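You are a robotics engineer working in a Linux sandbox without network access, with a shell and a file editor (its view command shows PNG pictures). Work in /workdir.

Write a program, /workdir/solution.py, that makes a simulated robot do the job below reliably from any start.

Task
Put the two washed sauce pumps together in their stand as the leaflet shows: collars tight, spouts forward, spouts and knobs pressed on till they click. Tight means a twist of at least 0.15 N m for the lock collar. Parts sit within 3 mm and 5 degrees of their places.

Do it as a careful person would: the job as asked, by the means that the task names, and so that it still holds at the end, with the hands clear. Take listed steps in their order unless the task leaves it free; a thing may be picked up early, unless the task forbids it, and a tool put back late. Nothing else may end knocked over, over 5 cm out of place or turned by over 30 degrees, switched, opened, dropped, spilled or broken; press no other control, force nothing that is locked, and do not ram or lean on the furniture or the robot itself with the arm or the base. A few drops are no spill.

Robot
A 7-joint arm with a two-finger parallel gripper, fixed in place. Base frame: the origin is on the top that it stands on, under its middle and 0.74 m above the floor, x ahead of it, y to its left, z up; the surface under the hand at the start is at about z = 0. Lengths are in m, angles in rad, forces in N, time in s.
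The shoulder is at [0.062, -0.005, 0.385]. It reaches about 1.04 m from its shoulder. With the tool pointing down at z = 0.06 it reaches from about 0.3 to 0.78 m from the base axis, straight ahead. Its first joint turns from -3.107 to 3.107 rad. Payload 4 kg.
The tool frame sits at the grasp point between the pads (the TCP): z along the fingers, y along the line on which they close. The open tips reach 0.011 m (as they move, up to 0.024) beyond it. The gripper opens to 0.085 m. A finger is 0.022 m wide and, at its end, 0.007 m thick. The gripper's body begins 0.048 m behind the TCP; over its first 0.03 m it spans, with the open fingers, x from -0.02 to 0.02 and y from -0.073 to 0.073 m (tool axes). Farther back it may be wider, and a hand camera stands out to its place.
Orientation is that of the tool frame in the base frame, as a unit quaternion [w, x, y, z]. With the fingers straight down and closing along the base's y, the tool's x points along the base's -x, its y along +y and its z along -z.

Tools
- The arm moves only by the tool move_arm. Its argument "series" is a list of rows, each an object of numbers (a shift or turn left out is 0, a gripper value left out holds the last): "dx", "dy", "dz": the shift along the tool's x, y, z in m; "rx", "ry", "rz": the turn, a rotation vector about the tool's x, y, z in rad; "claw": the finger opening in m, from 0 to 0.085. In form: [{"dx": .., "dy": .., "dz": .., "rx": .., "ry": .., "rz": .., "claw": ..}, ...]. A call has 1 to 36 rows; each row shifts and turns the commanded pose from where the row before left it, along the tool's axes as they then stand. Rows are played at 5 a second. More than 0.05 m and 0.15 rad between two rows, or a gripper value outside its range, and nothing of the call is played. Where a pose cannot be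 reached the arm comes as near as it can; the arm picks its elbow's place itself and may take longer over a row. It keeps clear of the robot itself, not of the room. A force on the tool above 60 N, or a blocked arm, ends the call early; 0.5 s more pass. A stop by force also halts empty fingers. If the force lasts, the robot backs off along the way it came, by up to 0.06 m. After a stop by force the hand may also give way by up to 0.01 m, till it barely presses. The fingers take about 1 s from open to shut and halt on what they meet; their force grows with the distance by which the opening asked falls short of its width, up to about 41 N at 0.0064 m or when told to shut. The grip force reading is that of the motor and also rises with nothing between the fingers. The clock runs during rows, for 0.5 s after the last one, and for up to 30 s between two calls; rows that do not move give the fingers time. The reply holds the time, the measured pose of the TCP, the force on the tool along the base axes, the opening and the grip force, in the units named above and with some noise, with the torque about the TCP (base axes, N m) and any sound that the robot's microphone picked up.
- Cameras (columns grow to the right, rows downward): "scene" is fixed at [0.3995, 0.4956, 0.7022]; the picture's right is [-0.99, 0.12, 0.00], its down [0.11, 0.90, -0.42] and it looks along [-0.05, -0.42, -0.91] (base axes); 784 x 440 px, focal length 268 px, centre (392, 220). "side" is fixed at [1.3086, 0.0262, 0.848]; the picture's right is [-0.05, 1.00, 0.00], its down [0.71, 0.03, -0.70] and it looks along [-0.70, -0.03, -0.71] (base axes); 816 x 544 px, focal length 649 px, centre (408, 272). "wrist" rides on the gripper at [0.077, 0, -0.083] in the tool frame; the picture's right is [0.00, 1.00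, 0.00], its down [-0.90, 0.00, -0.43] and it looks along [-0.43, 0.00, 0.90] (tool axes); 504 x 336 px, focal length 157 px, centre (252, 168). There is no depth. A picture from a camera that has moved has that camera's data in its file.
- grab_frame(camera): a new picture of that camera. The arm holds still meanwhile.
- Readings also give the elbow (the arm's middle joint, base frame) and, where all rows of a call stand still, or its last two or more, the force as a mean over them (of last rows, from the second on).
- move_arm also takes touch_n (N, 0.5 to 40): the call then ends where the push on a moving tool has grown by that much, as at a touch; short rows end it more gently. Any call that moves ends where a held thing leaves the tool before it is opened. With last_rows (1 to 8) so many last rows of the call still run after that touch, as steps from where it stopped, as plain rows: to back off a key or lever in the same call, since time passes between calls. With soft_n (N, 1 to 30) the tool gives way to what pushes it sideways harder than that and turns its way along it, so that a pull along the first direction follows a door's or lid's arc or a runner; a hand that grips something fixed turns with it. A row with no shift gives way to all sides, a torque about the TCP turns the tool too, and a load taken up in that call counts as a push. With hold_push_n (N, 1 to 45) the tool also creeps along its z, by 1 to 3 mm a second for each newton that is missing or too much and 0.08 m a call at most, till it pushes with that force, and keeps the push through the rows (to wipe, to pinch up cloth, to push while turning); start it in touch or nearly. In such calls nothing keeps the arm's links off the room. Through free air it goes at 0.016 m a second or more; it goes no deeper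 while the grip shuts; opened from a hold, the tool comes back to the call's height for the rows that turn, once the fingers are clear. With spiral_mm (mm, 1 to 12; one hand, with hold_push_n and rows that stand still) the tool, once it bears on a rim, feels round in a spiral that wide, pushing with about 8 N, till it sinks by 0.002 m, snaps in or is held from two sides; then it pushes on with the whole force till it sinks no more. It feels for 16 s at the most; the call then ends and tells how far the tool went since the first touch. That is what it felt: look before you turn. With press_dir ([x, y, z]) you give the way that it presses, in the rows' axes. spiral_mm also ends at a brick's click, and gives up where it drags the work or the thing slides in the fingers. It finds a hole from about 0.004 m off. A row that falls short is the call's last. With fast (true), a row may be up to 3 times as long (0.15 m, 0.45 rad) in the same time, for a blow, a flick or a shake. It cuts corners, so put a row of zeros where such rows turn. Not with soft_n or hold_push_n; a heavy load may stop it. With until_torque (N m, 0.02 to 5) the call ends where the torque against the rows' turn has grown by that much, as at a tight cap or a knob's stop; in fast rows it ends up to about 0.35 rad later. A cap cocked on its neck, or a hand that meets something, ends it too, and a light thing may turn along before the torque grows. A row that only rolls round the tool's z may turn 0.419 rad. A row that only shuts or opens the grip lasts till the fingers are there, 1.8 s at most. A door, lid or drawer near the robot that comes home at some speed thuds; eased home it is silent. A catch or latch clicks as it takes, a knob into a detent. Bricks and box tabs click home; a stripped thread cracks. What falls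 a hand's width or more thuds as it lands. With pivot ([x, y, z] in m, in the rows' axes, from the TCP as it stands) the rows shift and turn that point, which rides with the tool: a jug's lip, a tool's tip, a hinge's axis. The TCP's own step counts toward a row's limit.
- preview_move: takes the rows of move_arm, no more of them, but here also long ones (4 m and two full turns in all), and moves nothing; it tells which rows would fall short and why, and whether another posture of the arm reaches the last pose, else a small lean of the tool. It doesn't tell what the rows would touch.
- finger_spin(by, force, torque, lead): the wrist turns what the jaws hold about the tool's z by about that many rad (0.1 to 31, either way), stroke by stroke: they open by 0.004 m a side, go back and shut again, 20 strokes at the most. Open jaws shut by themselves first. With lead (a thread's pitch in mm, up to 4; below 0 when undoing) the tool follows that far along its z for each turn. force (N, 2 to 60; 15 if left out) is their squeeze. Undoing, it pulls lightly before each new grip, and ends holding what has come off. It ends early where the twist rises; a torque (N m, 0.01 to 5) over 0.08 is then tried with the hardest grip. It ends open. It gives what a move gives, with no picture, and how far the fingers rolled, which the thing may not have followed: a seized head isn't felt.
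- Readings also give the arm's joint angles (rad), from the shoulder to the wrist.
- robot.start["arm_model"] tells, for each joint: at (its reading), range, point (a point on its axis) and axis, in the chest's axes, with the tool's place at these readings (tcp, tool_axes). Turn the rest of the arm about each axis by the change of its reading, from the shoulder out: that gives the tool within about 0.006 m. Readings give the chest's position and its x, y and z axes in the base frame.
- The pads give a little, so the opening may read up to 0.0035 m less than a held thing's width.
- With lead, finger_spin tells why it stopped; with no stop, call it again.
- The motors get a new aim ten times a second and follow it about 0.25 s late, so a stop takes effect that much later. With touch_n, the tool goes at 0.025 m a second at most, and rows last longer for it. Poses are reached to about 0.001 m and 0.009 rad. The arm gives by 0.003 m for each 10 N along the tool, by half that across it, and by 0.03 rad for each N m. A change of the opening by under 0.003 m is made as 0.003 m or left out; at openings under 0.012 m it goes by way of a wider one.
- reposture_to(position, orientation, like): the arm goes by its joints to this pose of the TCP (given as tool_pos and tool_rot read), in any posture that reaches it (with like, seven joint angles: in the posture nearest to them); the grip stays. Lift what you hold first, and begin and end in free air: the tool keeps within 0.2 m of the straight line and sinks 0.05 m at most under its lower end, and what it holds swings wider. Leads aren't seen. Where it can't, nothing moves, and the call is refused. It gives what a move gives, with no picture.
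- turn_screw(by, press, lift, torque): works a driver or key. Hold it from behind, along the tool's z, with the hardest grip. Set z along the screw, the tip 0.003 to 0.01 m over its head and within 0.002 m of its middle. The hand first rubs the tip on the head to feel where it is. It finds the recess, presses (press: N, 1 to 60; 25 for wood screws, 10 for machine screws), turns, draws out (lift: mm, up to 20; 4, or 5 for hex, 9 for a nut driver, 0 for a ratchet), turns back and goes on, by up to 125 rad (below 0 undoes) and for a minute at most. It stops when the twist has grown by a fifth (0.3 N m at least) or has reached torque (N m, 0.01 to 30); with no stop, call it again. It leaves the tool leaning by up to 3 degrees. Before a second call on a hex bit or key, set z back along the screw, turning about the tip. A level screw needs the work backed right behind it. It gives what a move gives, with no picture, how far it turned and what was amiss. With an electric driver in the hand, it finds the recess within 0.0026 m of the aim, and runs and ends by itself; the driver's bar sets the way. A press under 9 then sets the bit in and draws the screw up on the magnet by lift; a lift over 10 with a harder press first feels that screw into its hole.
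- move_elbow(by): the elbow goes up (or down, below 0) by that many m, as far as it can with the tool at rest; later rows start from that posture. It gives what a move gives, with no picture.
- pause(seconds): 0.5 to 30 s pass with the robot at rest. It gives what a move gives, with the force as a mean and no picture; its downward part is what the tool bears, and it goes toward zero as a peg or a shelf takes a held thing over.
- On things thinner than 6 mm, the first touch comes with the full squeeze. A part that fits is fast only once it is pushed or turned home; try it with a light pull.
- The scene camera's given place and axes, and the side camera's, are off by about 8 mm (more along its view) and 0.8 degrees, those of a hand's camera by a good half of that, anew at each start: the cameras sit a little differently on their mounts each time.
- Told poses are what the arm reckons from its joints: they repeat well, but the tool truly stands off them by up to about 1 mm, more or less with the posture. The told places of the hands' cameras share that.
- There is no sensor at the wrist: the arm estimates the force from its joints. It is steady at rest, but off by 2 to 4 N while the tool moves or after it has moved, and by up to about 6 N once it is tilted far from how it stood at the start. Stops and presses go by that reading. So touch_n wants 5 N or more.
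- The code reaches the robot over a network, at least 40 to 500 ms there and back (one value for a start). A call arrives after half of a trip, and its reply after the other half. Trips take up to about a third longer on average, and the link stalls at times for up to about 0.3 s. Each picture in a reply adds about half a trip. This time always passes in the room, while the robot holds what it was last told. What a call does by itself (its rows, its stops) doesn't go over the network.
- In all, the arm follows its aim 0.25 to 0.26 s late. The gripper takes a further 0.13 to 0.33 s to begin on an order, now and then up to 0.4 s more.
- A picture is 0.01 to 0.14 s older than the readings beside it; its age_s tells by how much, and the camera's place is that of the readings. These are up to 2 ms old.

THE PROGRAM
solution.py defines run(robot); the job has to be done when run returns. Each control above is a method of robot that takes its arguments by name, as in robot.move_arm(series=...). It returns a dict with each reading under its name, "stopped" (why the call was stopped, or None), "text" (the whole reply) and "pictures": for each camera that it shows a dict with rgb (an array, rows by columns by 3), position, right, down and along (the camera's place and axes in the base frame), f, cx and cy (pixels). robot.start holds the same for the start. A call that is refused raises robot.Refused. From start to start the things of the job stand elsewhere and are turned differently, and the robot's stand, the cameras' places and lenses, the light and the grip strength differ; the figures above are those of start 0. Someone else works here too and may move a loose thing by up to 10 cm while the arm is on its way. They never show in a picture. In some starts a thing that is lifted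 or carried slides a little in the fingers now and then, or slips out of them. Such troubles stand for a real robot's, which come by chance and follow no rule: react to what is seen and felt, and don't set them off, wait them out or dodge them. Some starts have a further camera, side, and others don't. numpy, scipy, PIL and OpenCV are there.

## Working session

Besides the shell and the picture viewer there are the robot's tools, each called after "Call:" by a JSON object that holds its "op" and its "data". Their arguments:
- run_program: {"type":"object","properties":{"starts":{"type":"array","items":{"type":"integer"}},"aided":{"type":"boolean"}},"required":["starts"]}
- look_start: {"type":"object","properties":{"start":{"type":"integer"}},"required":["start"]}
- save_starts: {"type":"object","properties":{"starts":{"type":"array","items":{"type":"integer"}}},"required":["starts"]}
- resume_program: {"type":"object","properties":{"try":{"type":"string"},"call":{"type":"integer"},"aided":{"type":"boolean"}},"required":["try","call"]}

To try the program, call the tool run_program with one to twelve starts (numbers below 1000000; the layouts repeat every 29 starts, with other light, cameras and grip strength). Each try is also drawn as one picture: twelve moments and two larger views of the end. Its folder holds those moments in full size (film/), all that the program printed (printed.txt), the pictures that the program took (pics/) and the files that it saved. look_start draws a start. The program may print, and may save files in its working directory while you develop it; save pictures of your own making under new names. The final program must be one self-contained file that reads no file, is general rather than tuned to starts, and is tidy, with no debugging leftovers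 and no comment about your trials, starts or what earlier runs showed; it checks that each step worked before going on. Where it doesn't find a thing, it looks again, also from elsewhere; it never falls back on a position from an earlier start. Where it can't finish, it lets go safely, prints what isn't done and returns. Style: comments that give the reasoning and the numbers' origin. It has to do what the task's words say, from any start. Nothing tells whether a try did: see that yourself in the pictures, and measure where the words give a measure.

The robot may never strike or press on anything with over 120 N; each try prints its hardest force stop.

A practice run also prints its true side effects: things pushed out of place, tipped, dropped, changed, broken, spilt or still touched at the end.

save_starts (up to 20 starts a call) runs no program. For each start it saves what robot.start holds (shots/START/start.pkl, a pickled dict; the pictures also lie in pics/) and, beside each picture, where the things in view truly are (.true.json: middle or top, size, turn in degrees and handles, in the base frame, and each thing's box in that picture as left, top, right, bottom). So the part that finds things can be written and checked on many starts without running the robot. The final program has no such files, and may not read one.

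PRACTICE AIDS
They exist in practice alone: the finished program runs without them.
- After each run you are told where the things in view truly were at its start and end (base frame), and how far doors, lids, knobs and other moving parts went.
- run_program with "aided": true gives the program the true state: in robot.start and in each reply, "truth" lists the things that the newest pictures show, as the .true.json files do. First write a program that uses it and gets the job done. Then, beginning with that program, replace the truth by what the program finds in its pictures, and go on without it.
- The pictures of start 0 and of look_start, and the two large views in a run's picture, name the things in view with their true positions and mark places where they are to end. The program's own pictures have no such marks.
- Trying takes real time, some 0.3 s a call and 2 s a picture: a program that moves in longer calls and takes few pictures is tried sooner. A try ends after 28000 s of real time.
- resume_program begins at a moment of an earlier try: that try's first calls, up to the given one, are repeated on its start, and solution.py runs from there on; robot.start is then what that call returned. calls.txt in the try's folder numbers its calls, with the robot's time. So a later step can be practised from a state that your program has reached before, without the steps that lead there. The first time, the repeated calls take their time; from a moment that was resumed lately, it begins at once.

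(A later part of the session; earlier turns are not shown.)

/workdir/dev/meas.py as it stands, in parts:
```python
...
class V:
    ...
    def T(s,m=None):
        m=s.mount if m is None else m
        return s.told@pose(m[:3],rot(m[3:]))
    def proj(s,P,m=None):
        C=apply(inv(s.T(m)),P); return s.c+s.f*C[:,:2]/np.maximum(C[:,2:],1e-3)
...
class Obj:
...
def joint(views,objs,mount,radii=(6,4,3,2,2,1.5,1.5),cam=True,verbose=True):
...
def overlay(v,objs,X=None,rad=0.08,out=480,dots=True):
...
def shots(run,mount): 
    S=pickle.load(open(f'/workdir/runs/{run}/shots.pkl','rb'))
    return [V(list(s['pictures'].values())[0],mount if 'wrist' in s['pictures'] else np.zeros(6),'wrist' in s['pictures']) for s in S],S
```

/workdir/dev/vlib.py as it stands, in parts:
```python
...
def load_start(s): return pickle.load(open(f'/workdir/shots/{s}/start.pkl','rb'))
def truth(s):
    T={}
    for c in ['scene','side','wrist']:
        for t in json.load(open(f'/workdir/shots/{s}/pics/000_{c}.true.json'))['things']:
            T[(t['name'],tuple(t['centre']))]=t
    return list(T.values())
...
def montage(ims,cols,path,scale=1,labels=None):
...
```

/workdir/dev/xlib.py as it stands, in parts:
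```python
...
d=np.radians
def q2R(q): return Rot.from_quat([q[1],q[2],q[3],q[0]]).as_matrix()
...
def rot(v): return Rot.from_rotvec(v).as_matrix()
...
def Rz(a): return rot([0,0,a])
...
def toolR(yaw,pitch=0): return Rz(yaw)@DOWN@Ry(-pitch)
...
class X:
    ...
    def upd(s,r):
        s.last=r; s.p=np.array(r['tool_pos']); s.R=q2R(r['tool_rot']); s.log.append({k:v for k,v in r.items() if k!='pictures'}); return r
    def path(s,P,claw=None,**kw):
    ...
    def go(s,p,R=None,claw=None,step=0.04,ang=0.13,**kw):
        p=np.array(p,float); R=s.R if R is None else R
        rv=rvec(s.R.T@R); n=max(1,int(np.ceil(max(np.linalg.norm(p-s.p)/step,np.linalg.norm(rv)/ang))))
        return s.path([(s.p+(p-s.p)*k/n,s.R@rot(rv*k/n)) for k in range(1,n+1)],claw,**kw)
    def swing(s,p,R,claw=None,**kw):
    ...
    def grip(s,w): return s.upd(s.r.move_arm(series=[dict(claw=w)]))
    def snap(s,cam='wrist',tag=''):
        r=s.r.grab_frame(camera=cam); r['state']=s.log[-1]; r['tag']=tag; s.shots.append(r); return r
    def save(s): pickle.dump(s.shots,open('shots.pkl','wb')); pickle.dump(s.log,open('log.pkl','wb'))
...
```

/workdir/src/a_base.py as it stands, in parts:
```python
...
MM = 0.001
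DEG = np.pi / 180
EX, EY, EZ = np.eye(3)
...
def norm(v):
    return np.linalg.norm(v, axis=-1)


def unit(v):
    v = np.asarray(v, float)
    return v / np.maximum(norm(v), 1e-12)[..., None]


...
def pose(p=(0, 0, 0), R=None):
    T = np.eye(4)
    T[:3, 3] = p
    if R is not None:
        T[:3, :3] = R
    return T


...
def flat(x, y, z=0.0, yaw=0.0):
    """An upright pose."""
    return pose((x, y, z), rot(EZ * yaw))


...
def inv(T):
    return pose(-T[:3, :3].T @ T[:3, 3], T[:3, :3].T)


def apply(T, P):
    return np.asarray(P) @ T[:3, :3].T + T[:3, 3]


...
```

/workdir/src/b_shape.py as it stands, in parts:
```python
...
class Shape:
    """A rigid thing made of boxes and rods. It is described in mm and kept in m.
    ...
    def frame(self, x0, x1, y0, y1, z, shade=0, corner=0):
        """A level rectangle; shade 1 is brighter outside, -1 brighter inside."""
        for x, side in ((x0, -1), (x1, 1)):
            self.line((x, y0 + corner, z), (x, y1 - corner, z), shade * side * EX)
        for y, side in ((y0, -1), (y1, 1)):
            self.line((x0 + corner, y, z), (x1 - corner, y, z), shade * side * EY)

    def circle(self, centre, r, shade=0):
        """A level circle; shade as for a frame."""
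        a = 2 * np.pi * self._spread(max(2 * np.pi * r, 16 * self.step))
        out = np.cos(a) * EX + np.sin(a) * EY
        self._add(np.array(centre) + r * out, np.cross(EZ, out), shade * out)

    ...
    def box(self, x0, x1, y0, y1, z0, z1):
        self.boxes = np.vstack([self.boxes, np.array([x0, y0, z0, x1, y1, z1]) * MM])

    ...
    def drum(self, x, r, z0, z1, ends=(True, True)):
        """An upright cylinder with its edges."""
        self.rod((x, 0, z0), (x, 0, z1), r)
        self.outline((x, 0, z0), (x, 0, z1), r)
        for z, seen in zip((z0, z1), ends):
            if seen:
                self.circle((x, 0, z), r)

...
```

View /tmp/a.jpg

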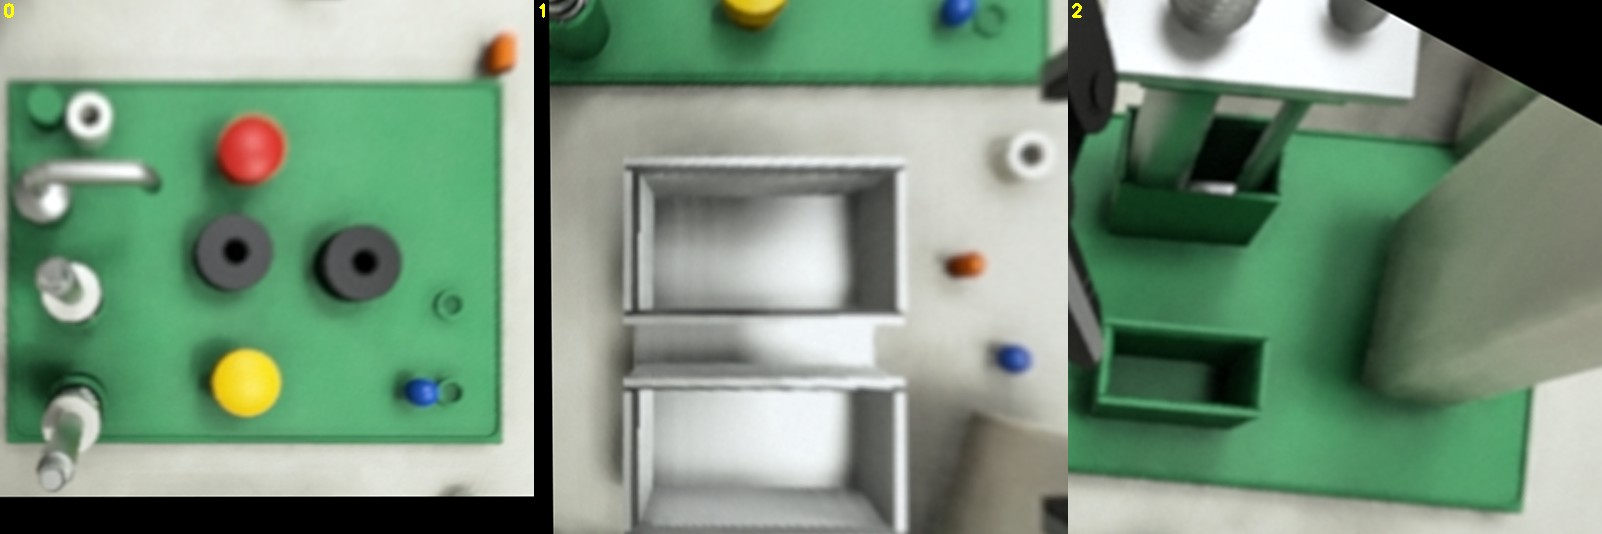

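```bash
cd /workdir; cat > /tmp/m2.py <<'EOF'
exec(open('/workdir/dev/meas.py').read())
mount=np.load('/tmp/mount4.npy'); views,S=shots('005_start4',mount)
W=flat(0.5,0,0,45*DEG)
def mat(l,w,h):
    s=Shape(6); s.frame(-l/2,l/2,-w/2,w/2,h,1,6); return s
def stand(l,w,h,t,d,bl,bw,bh):
    s=Shape(4)
    for c in (-d/2,d/2):
        s.frame(-l/2,l/2,c-w/2,c+w/2,h,0,5); s.frame(-l/2+t,l/2-t,c-w/2+t,c+w/2-t,h,0,2)
        s.box(-l/2,l/2,c-w/2,c-w/2+t,0,h);s.box(-l/2,l/2,c+w/2-t,c+w/2,0,h);s.box(-l/2,-l/2+t,c-w/2,c+w/2,0,h);s.box(l/2-t,l/2,c-w/2,c+w/2,0,h)
    return s
def jar(l,w,h,t):
    s=Shape(4); s.frame(-w/2,w/2,-l/2,l/2,h,0,5); s.frame(-w/2+t,w/2-t,-l/2+t,l/2-t,h,-1*-1,3); return s
def cover(l,w,hp,xn,rn,rb,hn,xo,ro,rob,ho):
    s=Shape(3); s.frame(-l/2,l/2,-w/2,w/2,hp,0,1); s.drum(xn,rn,hp,hn); s.circle((xn,0,hn),rb,1); s.drum(xo,ro,hp,ho); s.circle((xo,0,ho),rob); return s
def plunger(rs,s0,s1,rr,h1,rt,h):
    s=Shape(2); s.drum(0,rs,s0,s1); s.drum(0,rr,s1,h1); s.drum(0,rt,h1,h,(0,1)); return s
def knob(r,h0,h1):
    s=Shape(2); s.drum(0,r,h0,h1); return s
pm=dict(l=296,w=217,h=8); ps=dict(l=127,w=74,h=45,t=4,d=98,bl=0,bw=0,bh=0); pj=dict(l=108,w=58,h=108,t=3)
pc=dict(l=112,w=62,hp=97,xn=-18,rn=16.5,rb=13,hn=110,xo=30,ro=11,rob=7.5,ho=106)
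pp=dict(rs=12.5,s0=66,s1=80,rr=6,h1=128,rt=3.5,h=137); pk=dict(r=18,h0=15,h1=23)
O=[Obj('mat',mat,pm,W@flat(-0.007,0.213,0),views=[0,1,2,14,15,16,17,18,19,20],fit=('l','w','h')),
Obj('stand',stand,ps,W@flat(-0.0225,-0.037,0),views=[0,1,2,3,14],fit=('l','w','h','t','d')),
Obj('cover',cover,pc,flat(.737,-.382,0,(-35-90)*DEG),views=[10,11,12,13],fit=list(pc)),
Obj('plunger',plunger,pp,flat(.327,.012,.008),(0,1),views=[2,14,15,16,17,19],fit=list(pp)),
Obj('plunger',plunger,pp,flat(.286,.054,.008),(0,1),views=[2,14,15,16,17,18,19],fit=list(pp)),
Obj('knob',knob,pk,flat(.295,.18,.008),(0,1),views=[0,1,2,14,15,16,18,19,23],fit=list(pk)),
Obj('knob',knob,pk,flat(.384,.087,.008),(0,1),views=[0,1,2,14,15,16,18],fit=list(pk)),
]
for o in O: o.f2,o.fit=o.fit,[]
joint(views,O,mount,(6,5,4),cam=False,verbose=False)
for o in O: o.fit=o.f2
joint(views,O,mount,(5,4,3,3,2,2,2),cam=False,verbose=False)
joint(views,O,mount,(2,2,1.5,1.5,1.5))
np.save('/tmp/mount4b.npy',mount)
c=lambda i,h:O[i].T[:3,3]+[0,0,h]
ims=[overlay(views[0],O,c(1,.04),.11),overlay(views[1],O,c(1,.04),.11),overlay(views[14],O,c(1,.04),.11),overlay(views[10],O,c(2,.1),.07),overlay(views[12],O,c(2,.1),.07),overlay(views[2],O,c(3,.09),.08),overlay(views[17],O,c(3,.09),.07),overlay(views[18],O,c(5,.01),.06)]
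montage(ims,4,'/tmp/a.jpg')
EOF
python3 /tmp/m2.py
```

```text
mount [-0.08 -2.69  0.77] [-0.13  0.23 -0.06]
mat [344.6 145.8   0. ] yaw 44.8 tilt 0.0 {'l': 301.92, 'w': 221.73, 'h': 2.47} res 0.24
stand [513.6 -38.9   0. ] yaw 44.8 tilt 0.0 {'l': 116.61, 'w': 66.33, 'h': 47.26, 't': 0.0, 'd': 97.01} res 0.18
cover [ 738.2 -381.9    0. ] yaw -124.7 tilt 0.0 {'l': 111.09, 'w': 61.42, 'hp': 92.45, 'xn': -16.7, 'rn': 14.85, 'rb': 12.56, 'hn': 107.72, 'xo': 32.66, 'ro': 10.87, 'rob': 7.83, 'ho': 101.18} res 0.46
plunger [328.5  12.6   8. ] yaw 0.0 tilt 0.0 {'rs': 12.77, 's0': 66.6, 's1': 76.06, 'rr': 5.69, 'h1': 126.46, 'rt': 4.18, 'h': 134.39} res 0.29
plunger [287.   54.3   8. ] yaw 0.0 tilt 0.0 {'rs': 12.77, 's0': 66.6, 's1': 76.06, 'rr': 5.69, 'h1': 126.46, 'rt': 4.18, 'h': 134.39} res 0.35
knob [296.3 180.7   8. ] yaw 0.0 tilt 0.0 {'r': 18.19, 'h0': 11.66, 'h1': 20.26} res 0.35
knob [385.2  87.5   8. ] yaw 0.0 tilt 0.0 {'r': 18.19, 'h0': 11.66, 'h1': 20.26} res 0.32
```

View /tmp/a.jpg

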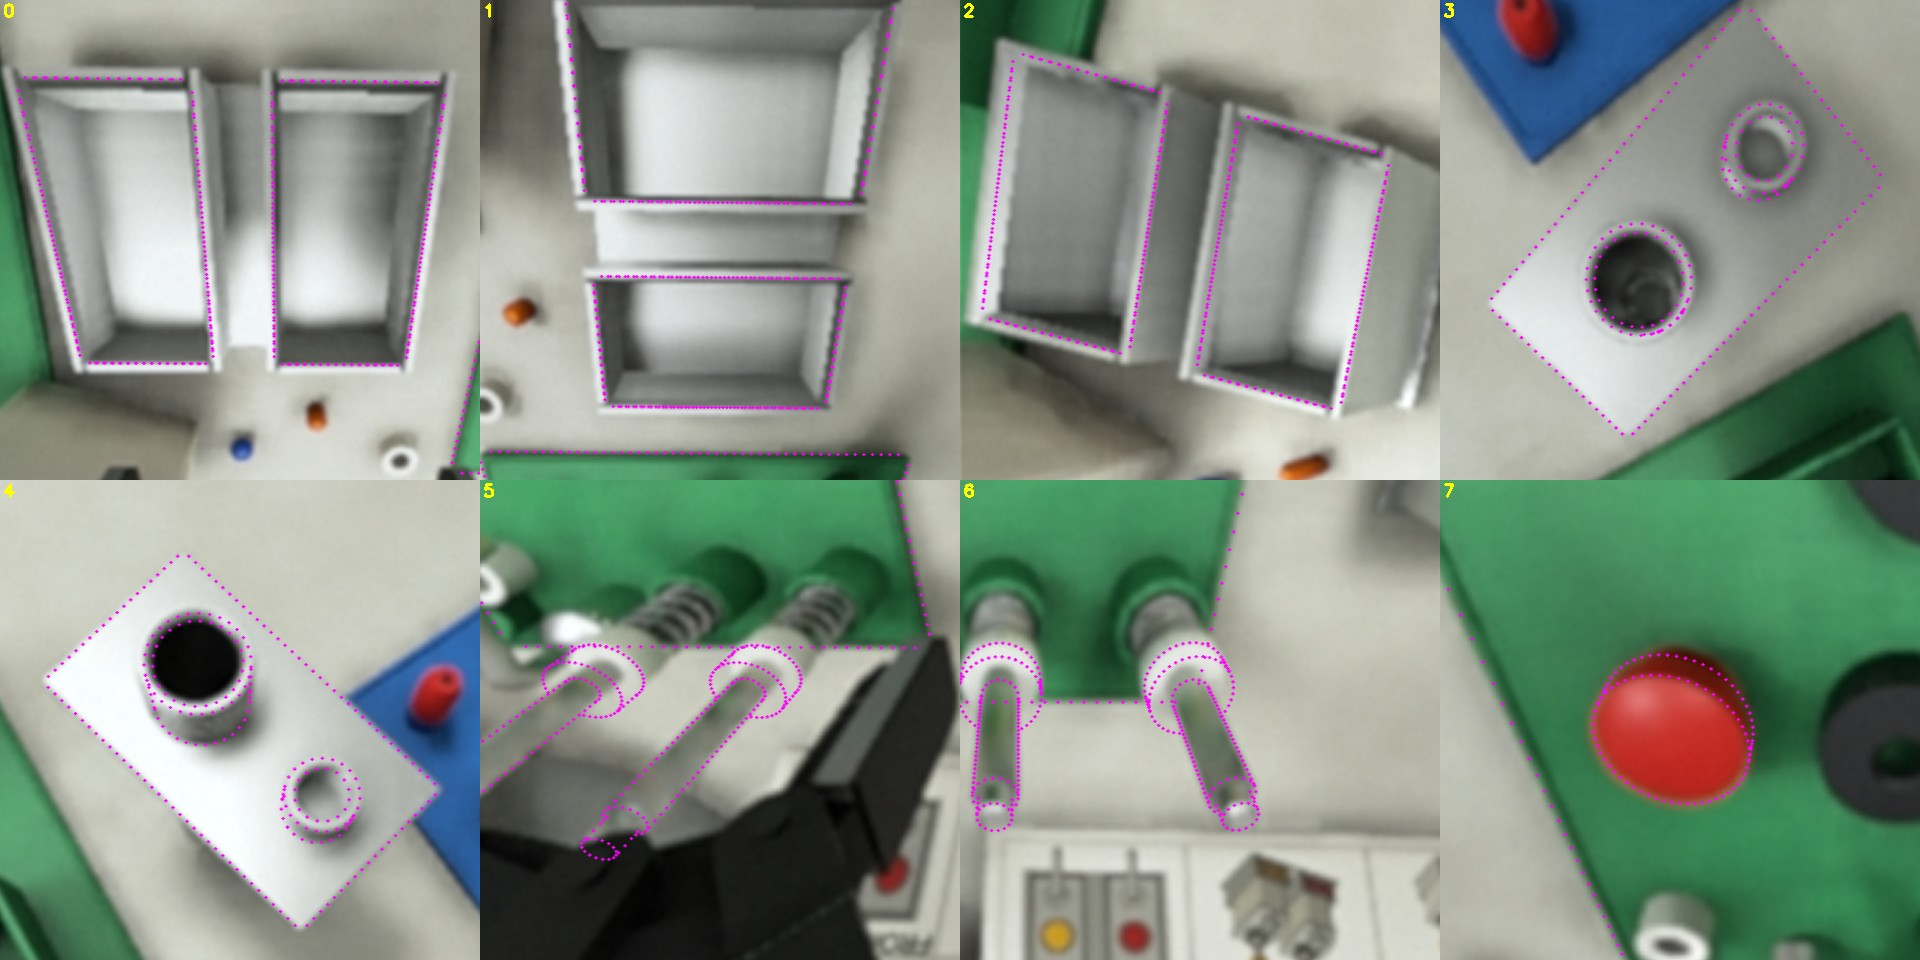

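```bash
cd /workdir; python3 - <<'EOF'
import sys; sys.path.insert(0,'dev')
from vlib import *
p=load_start(2)['pictures']['side']; print({k:v for k,v in p.items() if k!='rgb'})
for t in truth(2): print(t['name'],t['centre'],t['yaw'],t['tilt'])
for s in range(40):
    P=load_start(s)['pictures']
    g=cv2.cvtColor(P['wrist']['rgb'],cv2.COLOR_RGB2GRAY).astype(np.float32)
    g1=np.hypot(cv2.Sobel(g,5,1,0),cv2.Sobel(g,5,0,1)); b=cv2.GaussianBlur(g,(0,0),1.5); g2=np.hypot(cv2.Sobel(b,5,1,0),cv2.Sobel(b,5,0,1))
    m=g2>np.percentile(g2,98); print(s,round(float(np.percentile(g1[m]/g2[m],80)),2),int(np.percentile(g,90)),end=' | ')
EOF
cat > solution.py <<'EOF'
import sys,os,time
sys.path.insert(0,'/workdir/dev')
from xlib import *
def run(robot):
    x=X(robot)
    cam=robot.start['pictures']['side']; al=np.array(cam['along']); P=np.array(cam['position'])+0.36*al
    caz=np.arctan2(al[1],al[0]); ax=np.array(cam['right'])
    T=robot.start['truth']
    def show(tag,yaws,tilts,dz=0.0,wrist=True):
        x.go([x.p[0],x.p[1],0.3])
        if wrist: x.snap('wrist',tag)
        for y,t in zip(yaws,tilts):
            R=rot(-ax*d(t))@toolR(caz+d(y))
            x.swing(P+dz*R[:,2],R); x.show(tag); x.snap('side',tag)
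    def pick(tag,c,z,yaw,w,yaws,tilts,dz,op=0.06):
        R=toolR(d(yaw)); x.swing([c[0],c[1],0.3],R,claw=op); x.go([c[0],c[1],z+0.03]); x.snap('wrist',tag+' above'); x.go([c[0],c[1],z],step=0.01); x.show(tag+' down')
        x.grip(0.0); x.show(tag+' grip'); x.snap('wrist',tag+' grip'); x.go([c[0],c[1],z+0.04],step=0.01)
        show(tag,yaws,tilts,dz)
        x.swing([c[0],c[1],0.3],R); x.go([c[0],c[1],z+0.04]); x.go([c[0],c[1],z+0.001],step=0.01); x.grip(op); x.go([c[0],c[1],0.3])
    show('open',[0,-90],[25,25],0.07)
    x.grip(0.03); x.snap('side','w30'); x.swing(P+0.07*x.R[:,2],rot(-ax*d(25))@toolR(caz)); x.snap('side','w30'); x.snap('wrist','w30')
    g=lambda n,k=0:[t for t in T if t['name']==n][k]['centre']
    pick('plunger',g('pump plunger',1),0.135,180,0.011,[0,0],[25,50],-0.04,0.04)
    pick('collar',g('lock collar'),0.008+0.026,180,0.043,[0,0],[25,75],0,0.065)
    pick('knob',g('ketchup knob'),0.008+0.034,180,0.036,[0,0],[25,75],0,0.06)
    c=[t for t in T if t['name']=='outlet valve'][0]['centre']
    pick('valve',c,0.036,180,0.014,[0,0],[25,75],0,0.04)
    t=[t for t in T if t['name']=='pump cover' and t['centre'][2]<0.06][0]; a=d(t['yaw']-90); c=np.array(t['centre'])-0.0167*np.array([np.cos(a),np.sin(a),0])
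    pick('cover',c,0.121,t['yaw']-90+360,0.032,[0,-90,-90],[25,25,70],-0.05,0.06)
    x.save()
EOF
```

```text
{'position': array([0.7379, 0.5826, 0.5263]), 'right': array([-0.9379,  0.3469,  0.    ]), 'down': array([ 0.1438,  0.3888, -0.91  ]), 'along': array([-0.3157, -0.8535, -0.4145]), 'f': 727.8, 'cx': 408.0, 'cy': 272.0, 'age_s': 0.117}
sauce jar [0.323, -0.813, 0.058] -80.0 10
pump cover [0.529, -0.478, 0.055] -77.0 0
valve ball [0.331, -0.183, 0.017] -15.0 0
pump plunger [0.29, -0.223, 0.077] -90.0 0
portion ring [0.268, -0.366, 0.008] 52.0 0
outlet valve [0.558, -0.315, 0.011] 74.0 0
sauce jar [0.486, -0.802, 0.061] -69.0 8
pump cover [0.318, -0.604, 0.063] 84.0 0
valve ball [0.559, -0.003, 0.009] -104.0 0
pump plunger [0.29, -0.164, 0.077] -90.0 0
portion ring [0.309, -0.095, 0.016] -32.0 0
outlet valve [0.355, -0.27, 0.011] 128.0 0
lock collar [0.45, -0.143, 0.017] -90.0 0
ketchup knob [0.45, -0.07, 0.021] -90.0 0
sauce spout [0.427, -0.014, 0.015] 121.0 109
lock collar [0.378, -0.137, 0.017] -90.0 0
0 2.16 161 | 1 1.76 189 | 2 2.42 213 | 3 2.19 199 | 4 1.65 218 | 5 2.03 198 | 6 2.12 200 | 7 2.25 209 | 8 2.37 198 | 9 2.02 195 | 10 2.33 188 | 11 2.64 192 | 12 2.04 167 | 13 2.35 240 | 14 2.07 194 | 15 2.04 184 | 16 2.34 190 | 17 2.62 191 | 18 2.4 178 | 19 2.25 217 | 20 2.18 210 | 21 2.19 189 | 22 2.13 236 | 23 2.08 169 | 24 1.8 181 | 25 2.03 158 | 26 2.26 151 | 27 2.4 199 | 28 2.04 207 | 29 2.26 169 | 30 2.55 239 | 31 1.77 205 | 32 2.28 221 | 33 2.38 157 | 34 2.04 186 | 35 2.06 207 | 36 2.08 182 | 37 2.06 205 | 38 2.1 209 | 39 2.17 213 | 
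```

Call:
{"op": "run_program", "data": {"starts": [2], "aided": true}}

```text
start 2: the program ran to its end; ended at 185 s after 103 calls; force stops 0; side effects: none; picture: runs/006_start2/film.png
truly, at the start (base frame, m): sauce jar middle [0.323, -0.813, 0.058], turned -80.0 degrees; pump cover middle [0.529, -0.478, 0.055], turned -77.0 degrees; valve ball middle [0.331, -0.183, 0.017], turned -15.0 degrees; pump plunger middle [0.29, -0.223, 0.077], turned -90.0 degrees; portion ring middle [0.268, -0.366, 0.008], turned 52.0 degrees; outlet valve middle [0.558, -0.315, 0.011], turned 74.0 degrees; sauce jar middle [0.486, -0.802, 0.061], turned -69.0 degrees; pump cover middle [0.318, -0.604, 0.063], turned 84.0 degrees; valve ball middle [0.559, -0.003, 0.009], turned -104.0 degrees; pump plunger middle [0.29, -0.164, 0.077], turned -90.0 degrees; portion ring middle [0.309, -0.095, 0.016], turned -32.0 degrees; outlet valve middle [0.355, -0.27, 0.011], turned 128.0 degrees; lock collar middle [0.45, -0.143, 0.017], turned -90.0 degrees; ketchup knob middle [0.45, -0.07, 0.021], turned -90.0 degrees; sauce spout middle [0.427, -0.014, 0.015], turned 121.0 degrees; lock collar middle [0.378, -0.137, 0.017], turned -90.0 degrees
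truly, at the end (base frame, m): sauce jar middle [0.323, -0.813, 0.058], turned -80.0 degrees; pump cover middle [0.528, -0.476, 0.055], turned -77.0 degrees; valve ball middle [0.331, -0.183, 0.017], turned -15.0 degrees; pump plunger middle [0.29, -0.223, 0.077], turned -90.0 degrees; portion ring middle [0.268, -0.366, 0.008], turned 52.0 degrees; outlet valve middle [0.558, -0.315, 0.011], turned 76.0 degrees; sauce jar middle [0.486, -0.802, 0.061], turned -69.0 degrees; pump cover middle [0.318, -0.604, 0.063], turned 84.0 degrees; valve ball middle [0.559, -0.003, 0.009], turned -104.0 degrees; pump plunger middle [0.29, -0.164, 0.077], turned -90.0 degrees; portion ring middle [0.309, -0.095, 0.016], turned -32.0 degrees; outlet valve middle [0.355, -0.27, 0.011], turned 128.0 degrees; lock collar middle [0.448, -0.143, 0.017], turned -90.0 degrees; ketchup knob middle [0.45, -0.07, 0.021], turned -90.0 degrees; sauce spout middle [0.427, -0.014, 0.015], turned 121.0 degrees; lock collar middle [0.378, -0.137, 0.017], turned -90.0 degrees
open 8.6 [0.6347, 0.3034, 0.3142] F [1.3, -1.8, 0.9] T [0.22, 0.08, 0.09] w 0.0853 0.1 None {}
open 12.2 [0.634, 0.3035, 0.3139] F [0.5, -1.2, 1.5] T [0.02, 0.13, -0.03] w 0.0853 0.1 None {}
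plunger down 26.6 [0.29, -0.1641, 0.1347] F [0.6, -1.0, 3.3] T [0.16, 0.19, 0.0] w 0.0396 0.0 None {}
plunger grip 28.4 [0.29, -0.164, 0.1348] F [0.6, -1.1, 3.3] T [0.15, 0.19, 0.01] w 0.012 43.7 None {'mean force': [0.57, -1.05, 3.36]}
plunger 37.0 [0.6176, 0.2584, 0.4135] F [0.1, -2.1, 1.3] T [0.14, 0.17, -0.04] w 0.012 43.6 None {}
plunger 39.7 [0.6143, 0.248, 0.402] F [1.6, -0.9, 0.8] T [-0.15, 0.15, 0.0] w 0.012 43.8 None {}
collar down 58.4 [0.4517, -0.1425, 0.0336] F [-0.3, -2.2, 2.3] T [0.34, -0.03, 0.03] w 0.0656 0.0 None {}
collar grip 60.5 [0.4515, -0.1425, 0.0334] F [-0.3, -2.2, 2.6] T [0.35, -0.03, 0.03] w 0.0428 41.6 None {'mean force': [-0.28, -2.22, 2.51]}
collar 69.8 [0.6245, 0.275, 0.3775] F [0.9, -2.7, 2.2] T [0.19, 0.16, 0.01] w 0.0428 41.6 None {}
collar 73.1 [0.6246, 0.2767, 0.3761] F [2.9, -2.9, -0.4] T [0.15, -0.03, 0.4] w 0.0428 41.8 None {}
knob down 90.2 [0.4499, -0.0696, 0.0425] F [-0.3, -0.3, 0.8] T [0.07, 0.0, -0.09] w 0.06 0.2 None {}
knob grip 92.1 [0.4501, -0.0697, 0.0426] F [-0.4, -0.2, 1.4] T [0.1, -0.02, -0.05] w 0.036 43.6 None {'mean force': [-0.33, -0.3, 1.08]}
knob 101.0 [0.6259, 0.2739, 0.3769] F [0.2, -1.6, -0.5] T [0.3, -0.1, 0.0] w 0.036 43.6 None {}
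knob 104.3 [0.6237, 0.2755, 0.3769] F [2.4, -3.1, 0.1] T [0.06, 0.08, 0.28] w 0.036 43.9 None {}
valve down 125.1 [0.5576, -0.3148, 0.0352] F [0.4, -0.5, 1.5] T [0.01, 0.03, 0.03] w 0.0404 0.0 None {}
valve grip 126.9 [0.5575, -0.3149, 0.0356] F [0.4, -0.4, 1.6] T [0.03, 0.03, 0.03] w 0.0132 43.4 None {'mean force': [0.48, -0.48, 1.54]}
valve 135.3 [0.6231, 0.2759, 0.3778] F [-0.7, -2.1, 1.2] T [0.2, -0.25, -0.19] w 0.0132 44.0 None {}
valve 138.1 [0.6246, 0.2747, 0.3766] F [3.7, -2.5, -0.5] T [0.18, -0.13, 0.51] w 0.0132 43.0 None {}
cover down 156.7 [0.5449, -0.4738, 0.1203] F [1.2, -1.0, 0.2] T [0.21, 0.19, 0.03] w 0.06 0.1 None {}
cover grip 158.6 [0.545, -0.4739, 0.1208] F [0.7, -0.7, 0.6] T [0.18, 0.15, 0.01] w 0.0328 43.9 None {'mean force': [0.99, -0.91, 0.33]}
cover 167.4 [0.6168, 0.2552, 0.4238] F [0.0, -1.6, -1.8] T [0.16, -0.12, 0.04] w 0.0328 43.3 None {}
cover 171.0 [0.6168, 0.2563, 0.4232] F [0.5, -1.2, -1.2] T [-0.02, 0.01, -0.11] w 0.0328 43.6 None {}
cover 173.6 [0.6074, 0.2311, 0.394] F [1.9, -3.2, -2.1] T [-0.16, -0.04, 0.23] w 0.0328 44.1 None {}
```

```bash
cd /workdir; cat > /tmp/m3.py <<'EOF'
exec(open('/workdir/dev/meas.py').read())
from xlib import q2R
views,S=shots('006_start2',np.zeros(6))
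def toolT(s): return pose(s['state']['tool_pos'],q2R(s['state']['tool_rot']))
def grid(v,T,x0,x1,z0,z1,res,step):
    # plane through the tool axis facing the camera; z (tool) downward
    eye=apply(inv(T),v.T()[:3,3]); side=unit(np.cross(EZ,eye))*-1
    a,z=np.meshgrid(np.arange(x0,x1,res),np.arange(z0,z1,res))
    u=v.proj(apply(T,(a.reshape(-1,1)*side+z.reshape(-1,1)*EZ)*MM)).astype(np.float32)
    im=cv2.remap(v.rgb,u[:,0].reshape(a.shape),u[:,1].reshape(a.shape),cv2.INTER_CUBIC)
    im=(255*(im/255)**0.7).astype(np.uint8)
    for k in range(int(np.ceil(x0/step))*step,x1,step):
        j=int((k-x0)/res); im[:,j]=im[:,j]*0.7+np.array([0,70,70]); cv2.putText(im,str(k),(j-8,im.shape[0]-4),0,0.35,(255,255,0))
    for k in range(int(np.ceil(z0/step))*step,z1,step):
        j=int((k-z0)/res); im[j]=im[j]*0.7+np.array([0,70,70]); cv2.putText(im,str(k),(0,j-1),0,0.35,(255,255,0))
    print(np.round(side,2),np.round(eye,3))
    return im
side=[(i,s['tag']) for i,s in enumerate(S) if 'side' in s['pictures']]; print(side)
montage([grid(views[i],toolT(S[i]),-130,130,-230,40,0.55,20) for i,_ in side[:4]],4,'/tmp/a.jpg')
ims=[grid(views[side[4][0]],toolT(S[side[4][0]]),-40,40,-10,150,0.25,10)]+[grid(views[i],toolT(S[i]),-70,70,-10,150,0.25,10) for i,t in side if t=='cover'][:2]
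Image=__import__('PIL.Image').Image; Image.fromarray(np.hstack(ims)).save('/tmp/b.jpg',quality=92)
ims=[grid(views[i],toolT(S[i]),-30,30,-5,55,0.18,10) for i,t in side if t in('collar','knob','valve')]
i=side[5][0]; ims.append(grid(views[i],toolT(S[i]),-30,30,85,145,0.18,10))
i=side[-1][0]; ims.append(cv2.resize(views[i].rgb[110:444,240:574],(334,334)))
montage(ims,4,'/tmp/c.jpg')
EOF
python3 /tmp/m3.py
```

```text
[(1, 'open'), (2, 'open'), (3, 'w30'), (4, 'w30'), (9, 'plunger'), (10, 'plunger'), (14, 'collar'), (15, 'collar'), (19, 'knob'), (20, 'knob'), (24, 'valve'), (25, 'valve'), (29, 'cover'), (30, 'cover'), (31, 'cover')]
[-0. -1.  0.] [ 0.359 -0.001 -0.068]
[-1. -0.  0.] [ 0.    -0.36  -0.065]
[-1. -0.  0.] [ 0.001 -0.36  -0.064]
[ 0. -1. -0.] [ 0.36   0.002 -0.068]
[ 0. -1. -0.] [0.361 0.    0.043]
[-0. -1.  0.] [ 0.36  -0.001  0.054]
[-1.   -0.01  0.  ] [ 0.002 -0.359  0.054]
[-1. -0.  0.] [ 0.    -0.253  0.306]
[-0. -1.  0.] [ 0.36  -0.001  0.004]
[ 0.01 -1.   -0.  ] [0.23  0.001 0.276]
[-0.01 -1.    0.  ] [ 0.361 -0.005  0.003]
[ 0.01 -1.   -0.  ] [0.23  0.002 0.277]
[ 0.01 -1.   -0.  ] [0.36  0.003 0.004]
[-0.01 -1.    0.  ] [ 0.229 -0.003  0.279]
[-0. -1.  0.] [ 0.323 -0.     0.195]
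```

View /tmp/a.jpg

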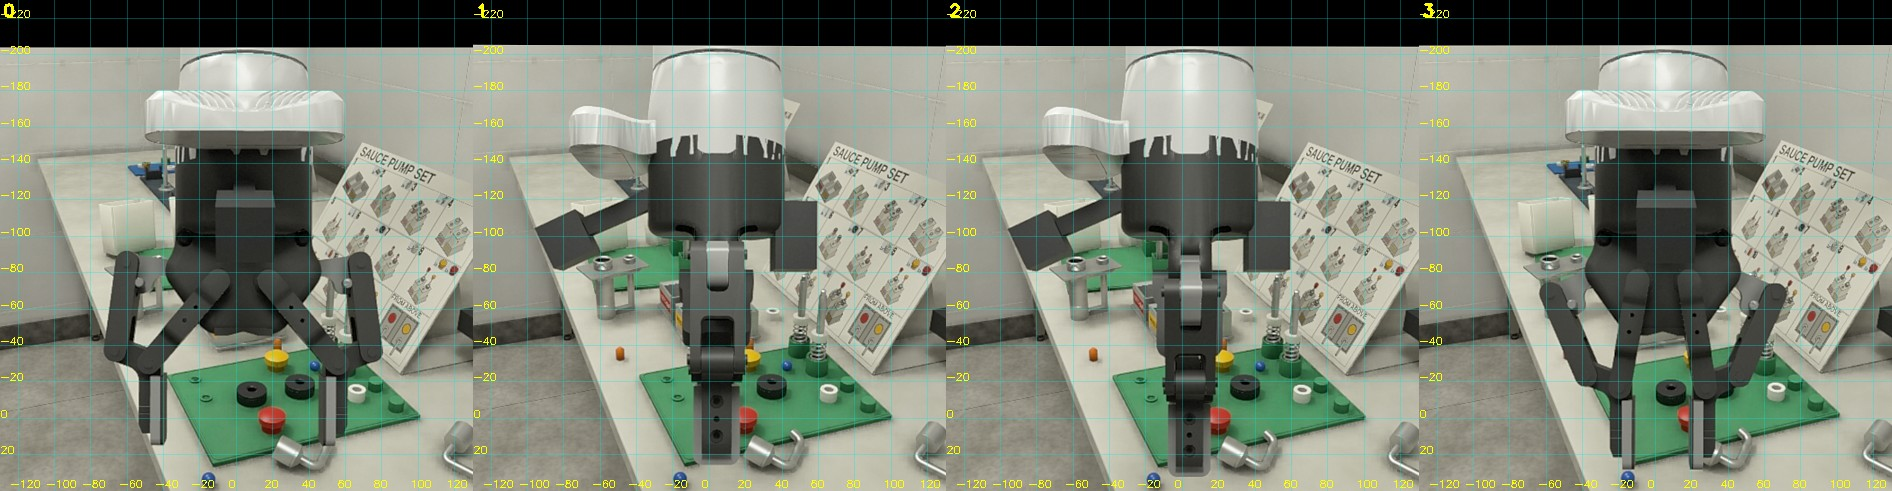

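View /tmp/b.jpg

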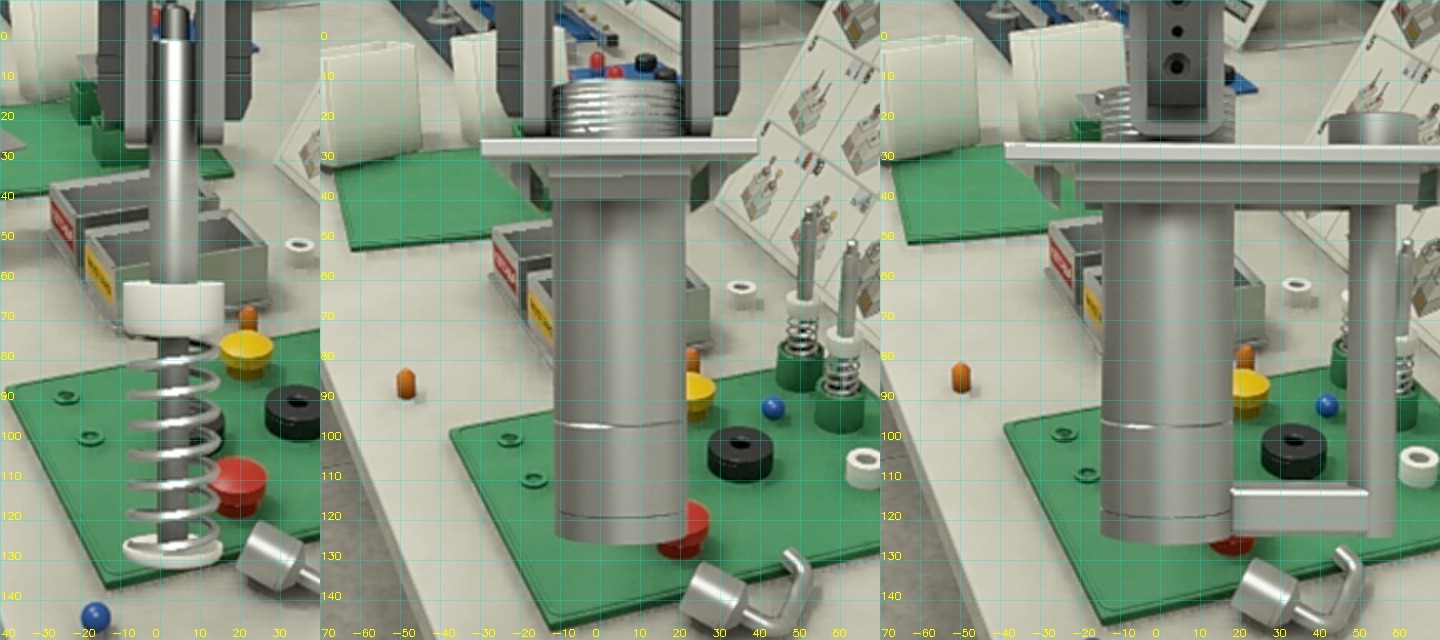

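View /tmp/c.jpg

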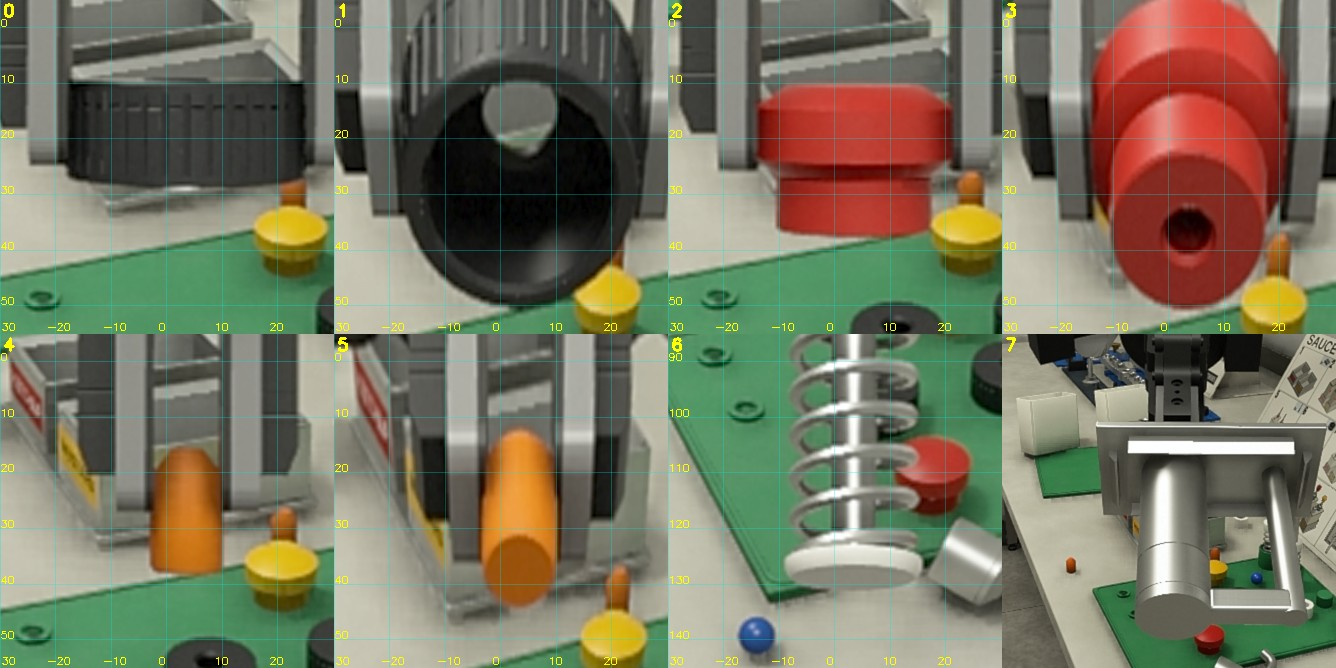

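```bash
cd /workdir
cat > solution.py <<'EOF'
import sys,os,time
sys.path.insert(0,'/workdir/dev')
from xlib import *
def run(robot):
    x=X(robot)
    S=np.array([0.5123,-0.0394,0]); RS=Rz(d(45)); B=S+RS@[0,-0.0485,0]
    def T(n,near):
        r=x.r.grab_frame(camera='side'); L=[t for t in r['truth'] if t['name']==n]
        if not L: print('none',n); return None
        t=min(L,key=lambda t:np.linalg.norm(np.array(t['centre'][:2])-near[:2])); print('   truth',n,t['centre'],t['yaw'],t['tilt'],t['foot_top_z']); return t
    def pick(tag,c,z,yaw,op):
        R=toolR(d(yaw)); x.go([x.p[0],x.p[1],0.3]); x.swing([c[0],c[1],0.3],R,claw=op); x.go([c[0],c[1],z+0.03],R); x.go([c[0],c[1],z],R,step=0.01)
        x.grip(0.0); x.show(tag+' grip'); x.go([c[0],c[1],z+0.04],step=0.01); x.go([c[0],c[1],0.3]); x.show(tag+' up')
    def put(tag,c,z0,z1,yaw,op,touch=8):
        R=toolR(d(yaw)); x.swing([c[0],c[1],0.3],R); x.go([c[0],c[1],z0],R); x.go([c[0],c[1],z0],R); x.show(tag+' over'); x.snap('wrist',tag+' over')
        x.go([c[0],c[1],z1],R,step=0.005,touch_n=touch); x.show(tag+' down'); x.snap('wrist',tag+' down')
        if op: x.grip(op); x.show(tag+' open'); x.go([x.p[0],x.p[1],0.27]); x.snap('wrist',tag+' after')
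    pick('jar',[0.726,-0.152],0.116-0.006,34+90,0.085)
    put('jar',B,0.165,0.09,45+180,0.075); t=T('sauce jar',B)
    a=d(130-90); c=np.array([0.576,-0.212,0])-0.017*np.array([np.cos(a),np.sin(a),0])
    pick('cover',c,0.008+0.121,40+180,0.06)
    C=B+RS@[-0.017,0,0]; N=B+RS@[0.032,0,0]
    put('cover',C,0.245,0.12,45+180,0.05); t=T('pump cover',B)
    B=np.array(t['centre']); C=B+RS@[-0.017,0,0]; N=B+RS@[0.032,0,0]
    pick('ball',[0.463,0.156],0.008+0.028,135,0.04)
    put('ball',C,0.175,0.14,135,0.03); T('valve ball',B)
    pick('plunger',[0.327,0.012],0.135,135,0.04)
    put('plunger',C,0.27,0.15,135,0.03); T('pump plunger',B); T('pump cover',B)
    x.save()
EOF
```

```text
(no output)
```

Call:
{"op": "run_program", "data": {"starts": [4], "aided": true}}

```text
start 4: the program ran to its end; ended at 135 s after 69 calls; force stops 0; side effects: none; picture: runs/007_start4/film.png
truly, at the start (base frame, m): sauce jar middle [0.726, -0.152, 0.062], turned 34.0 degrees; pump cover middle [0.737, -0.382, 0.055], turned -35.0 degrees; pump plunger middle [0.327, 0.012, 0.077], turned -45.0 degrees; portion ring middle [0.544, 0.132, 0.008], turned 109.0 degrees; outlet valve middle [0.358, 0.338, 0.007], turned 45.0 degrees; sauce jar middle [0.67, -0.012, 0.059], turned 26.0 degrees; pump cover middle [0.576, -0.212, 0.063], turned 130.0 degrees; valve ball middle [0.463, 0.156, 0.017], turned -51.0 degrees; pump plunger middle [0.286, 0.054, 0.077], turned -45.0 degrees; portion ring middle [0.216, 0.132, 0.016], turned 111.0 degrees; outlet valve middle [0.563, 0.069, 0.011], turned 93.0 degrees; lock collar middle [0.384, 0.182, 0.017], turned -45.0 degrees; ketchup knob middle [0.295, 0.18, 0.021], turned -41.0 degrees; sauce spout middle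 [0.249, 0.098, 0.04], turned 135.0 degrees; lock collar middle [0.329, 0.135, 0.017], turned -45.0 degrees; mustard knob middle [0.384, 0.087, 0.021], turned -45.0 degrees
truly, at the end (base frame, m): sauce jar middle [0.547, -0.072, 0.062], turned 134.0 degrees; pump cover middle [0.737, -0.382, 0.055], turned -35.0 degrees; pump plunger middle [0.591, -0.168, 0.064], turned 23.0 degrees; portion ring middle [0.544, 0.132, 0.008], turned 109.0 degrees; outlet valve middle [0.358, 0.338, 0.007], turned 45.0 degrees; sauce jar middle [0.669, -0.012, 0.059], turned 26.0 degrees; pump cover middle [0.613, -0.225, 0.046], turned -33.0 degrees; valve ball middle [0.626, -0.074, 0.009], turned 127.0 degrees; pump plunger middle [0.286, 0.054, 0.077], turned -45.0 degrees; portion ring middle [0.216, 0.132, 0.016], turned 111.0 degrees; outlet valve middle [0.563, 0.069, 0.011], turned 93.0 degrees; lock collar middle [0.384, 0.182, 0.017], turned -45.0 degrees; ketchup knob middle [0.295, 0.18, 0.021], turned -41.0 degrees; sauce spout middle [0.249, 0.098, 0.04], turned 135.0 degrees; lock collar middle [0.329, 0.135, 0.017], turned -45.0 degrees; mustard knob middle [0.384, 0.087, 0.021], turned -45.0 degrees
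288] F [-0.6, -0.5, 1.4] T [0.04, 0.17, 0.17] w 0.0328 44.7 None {'mean force': [-0.34, -0.43, 1.64]}
cover up 51.0 [0.5632, -0.2226, 0.3004] F [-1.7, 0.7, 0.7] T [-0.09, -0.05, 0.03] w 0.0 5.2 stopped in row 4: the held thing left the tool; the commanded pose is now the measured one {'heard': 'thud', 'stopped in row 4': 'the held thing left the tool; the commanded pose is now the measured one'}
cover over 55.7 [0.5345, -0.0854, 0.2449] F [-0.5, 0.5, 2.1] T [-0.26, -0.05, 0.08] w 0.0 35.1 None {}
cover down 62.4 [0.5345, -0.0852, 0.1205] F [-1.4, 1.5, 1.4] T [-0.42, -0.25, 0.13] w 0.0 34.6 None {}
cover open 69.1 [0.5348, -0.0851, 0.1214] F [-1.7, 1.0, 5.0] T [-0.25, -0.05, -0.03] w 0.0499 0.0 None {'mean force': [-1.73, 1.13, 4.09]}
   truth pump cover [0.613, -0.225, 0.046] -33.0 92 [0.007, 0.085]
ball grip 83.7 [0.4633, 0.1563, 0.0366] F [-1.2, -0.1, 1.9] T [-0.17, -0.05, 0.22] w 0.0168 45.0 None {'mean force': [-1.08, 0.22, 1.67]}
ball up 87.7 [0.4623, 0.1543, 0.2994] F [-1.9, 1.6, 0.6] T [-0.32, -0.19, -0.08] w 0.0168 44.9 None {}
ball over 93.9 [0.6002, -0.2369, 0.1742] F [-1.0, 0.4, 1.2] T [0.04, -0.13, 0.15] w 0.0168 44.8 None {}
ball down 97.0 [0.6011, -0.2373, 0.1409] F [-0.6, 1.1, 0.0] T [-0.19, -0.03, 0.1] w 0.0168 44.4 None {}
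ball open 99.3 [0.6011, -0.2372, 0.1407] F [-0.4, 1.0, 0.1] T [-0.19, -0.01, 0.1] w 0.0299 0.1 None {'mean force': [-0.56, 1.04, 0.08]}
   truth valve ball [0.626, -0.074, 0.009] 127.0 72 [-0.005, 0.022]
plunger grip 112.5 [0.3266, 0.0122, 0.1355] F [-1.1, 0.6, 2.0] T [-0.21, -0.14, 0.04] w 0.0119 44.7 None {'mean force': [-1.15, 0.64, 1.99]}
plunger up 116.1 [0.3284, 0.0119, 0.2993] F [-1.2, 0.6, 0.1] T [-0.06, -0.01, -0.02] w 0.0119 44.4 None {}
plunger over 122.2 [0.6014, -0.2369, 0.2697] F [-1.2, 0.9, 0.4] T [-0.19, 0.09, 0.08] w 0.0119 44.7 None {}
plunger down 127.8 [0.6026, -0.2367, 0.1875] F [-2.4, 0.9, 2.5] T [-0.11, -0.13, 0.21] w 0.0119 44.9 stopped in row 19: the force on the tool changed by as much as was asked; the commanded pose now lies on the row's line, as far along as the tool got {'stopped in row 19': "the force on the tool changed by as much as was asked; the commanded pose now lies on the row's line, as far along as the tool got"}
plunger open 131.1 [0.6021, -0.2375, 0.1864] F [-0.4, -0.9, 2.4] T [0.18, 0.03, 0.21] w 0.0296 0.1 None {'mean force': [0.0, 0.08, 1.95]}
   truth pump plunger [0.591, -0.168, 0.064] 23.0 97 [0.039, 0.089]
   truth pump cover [0.613, -0.225, 0.046] -33.0 92 [0.007, 0.085]
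```

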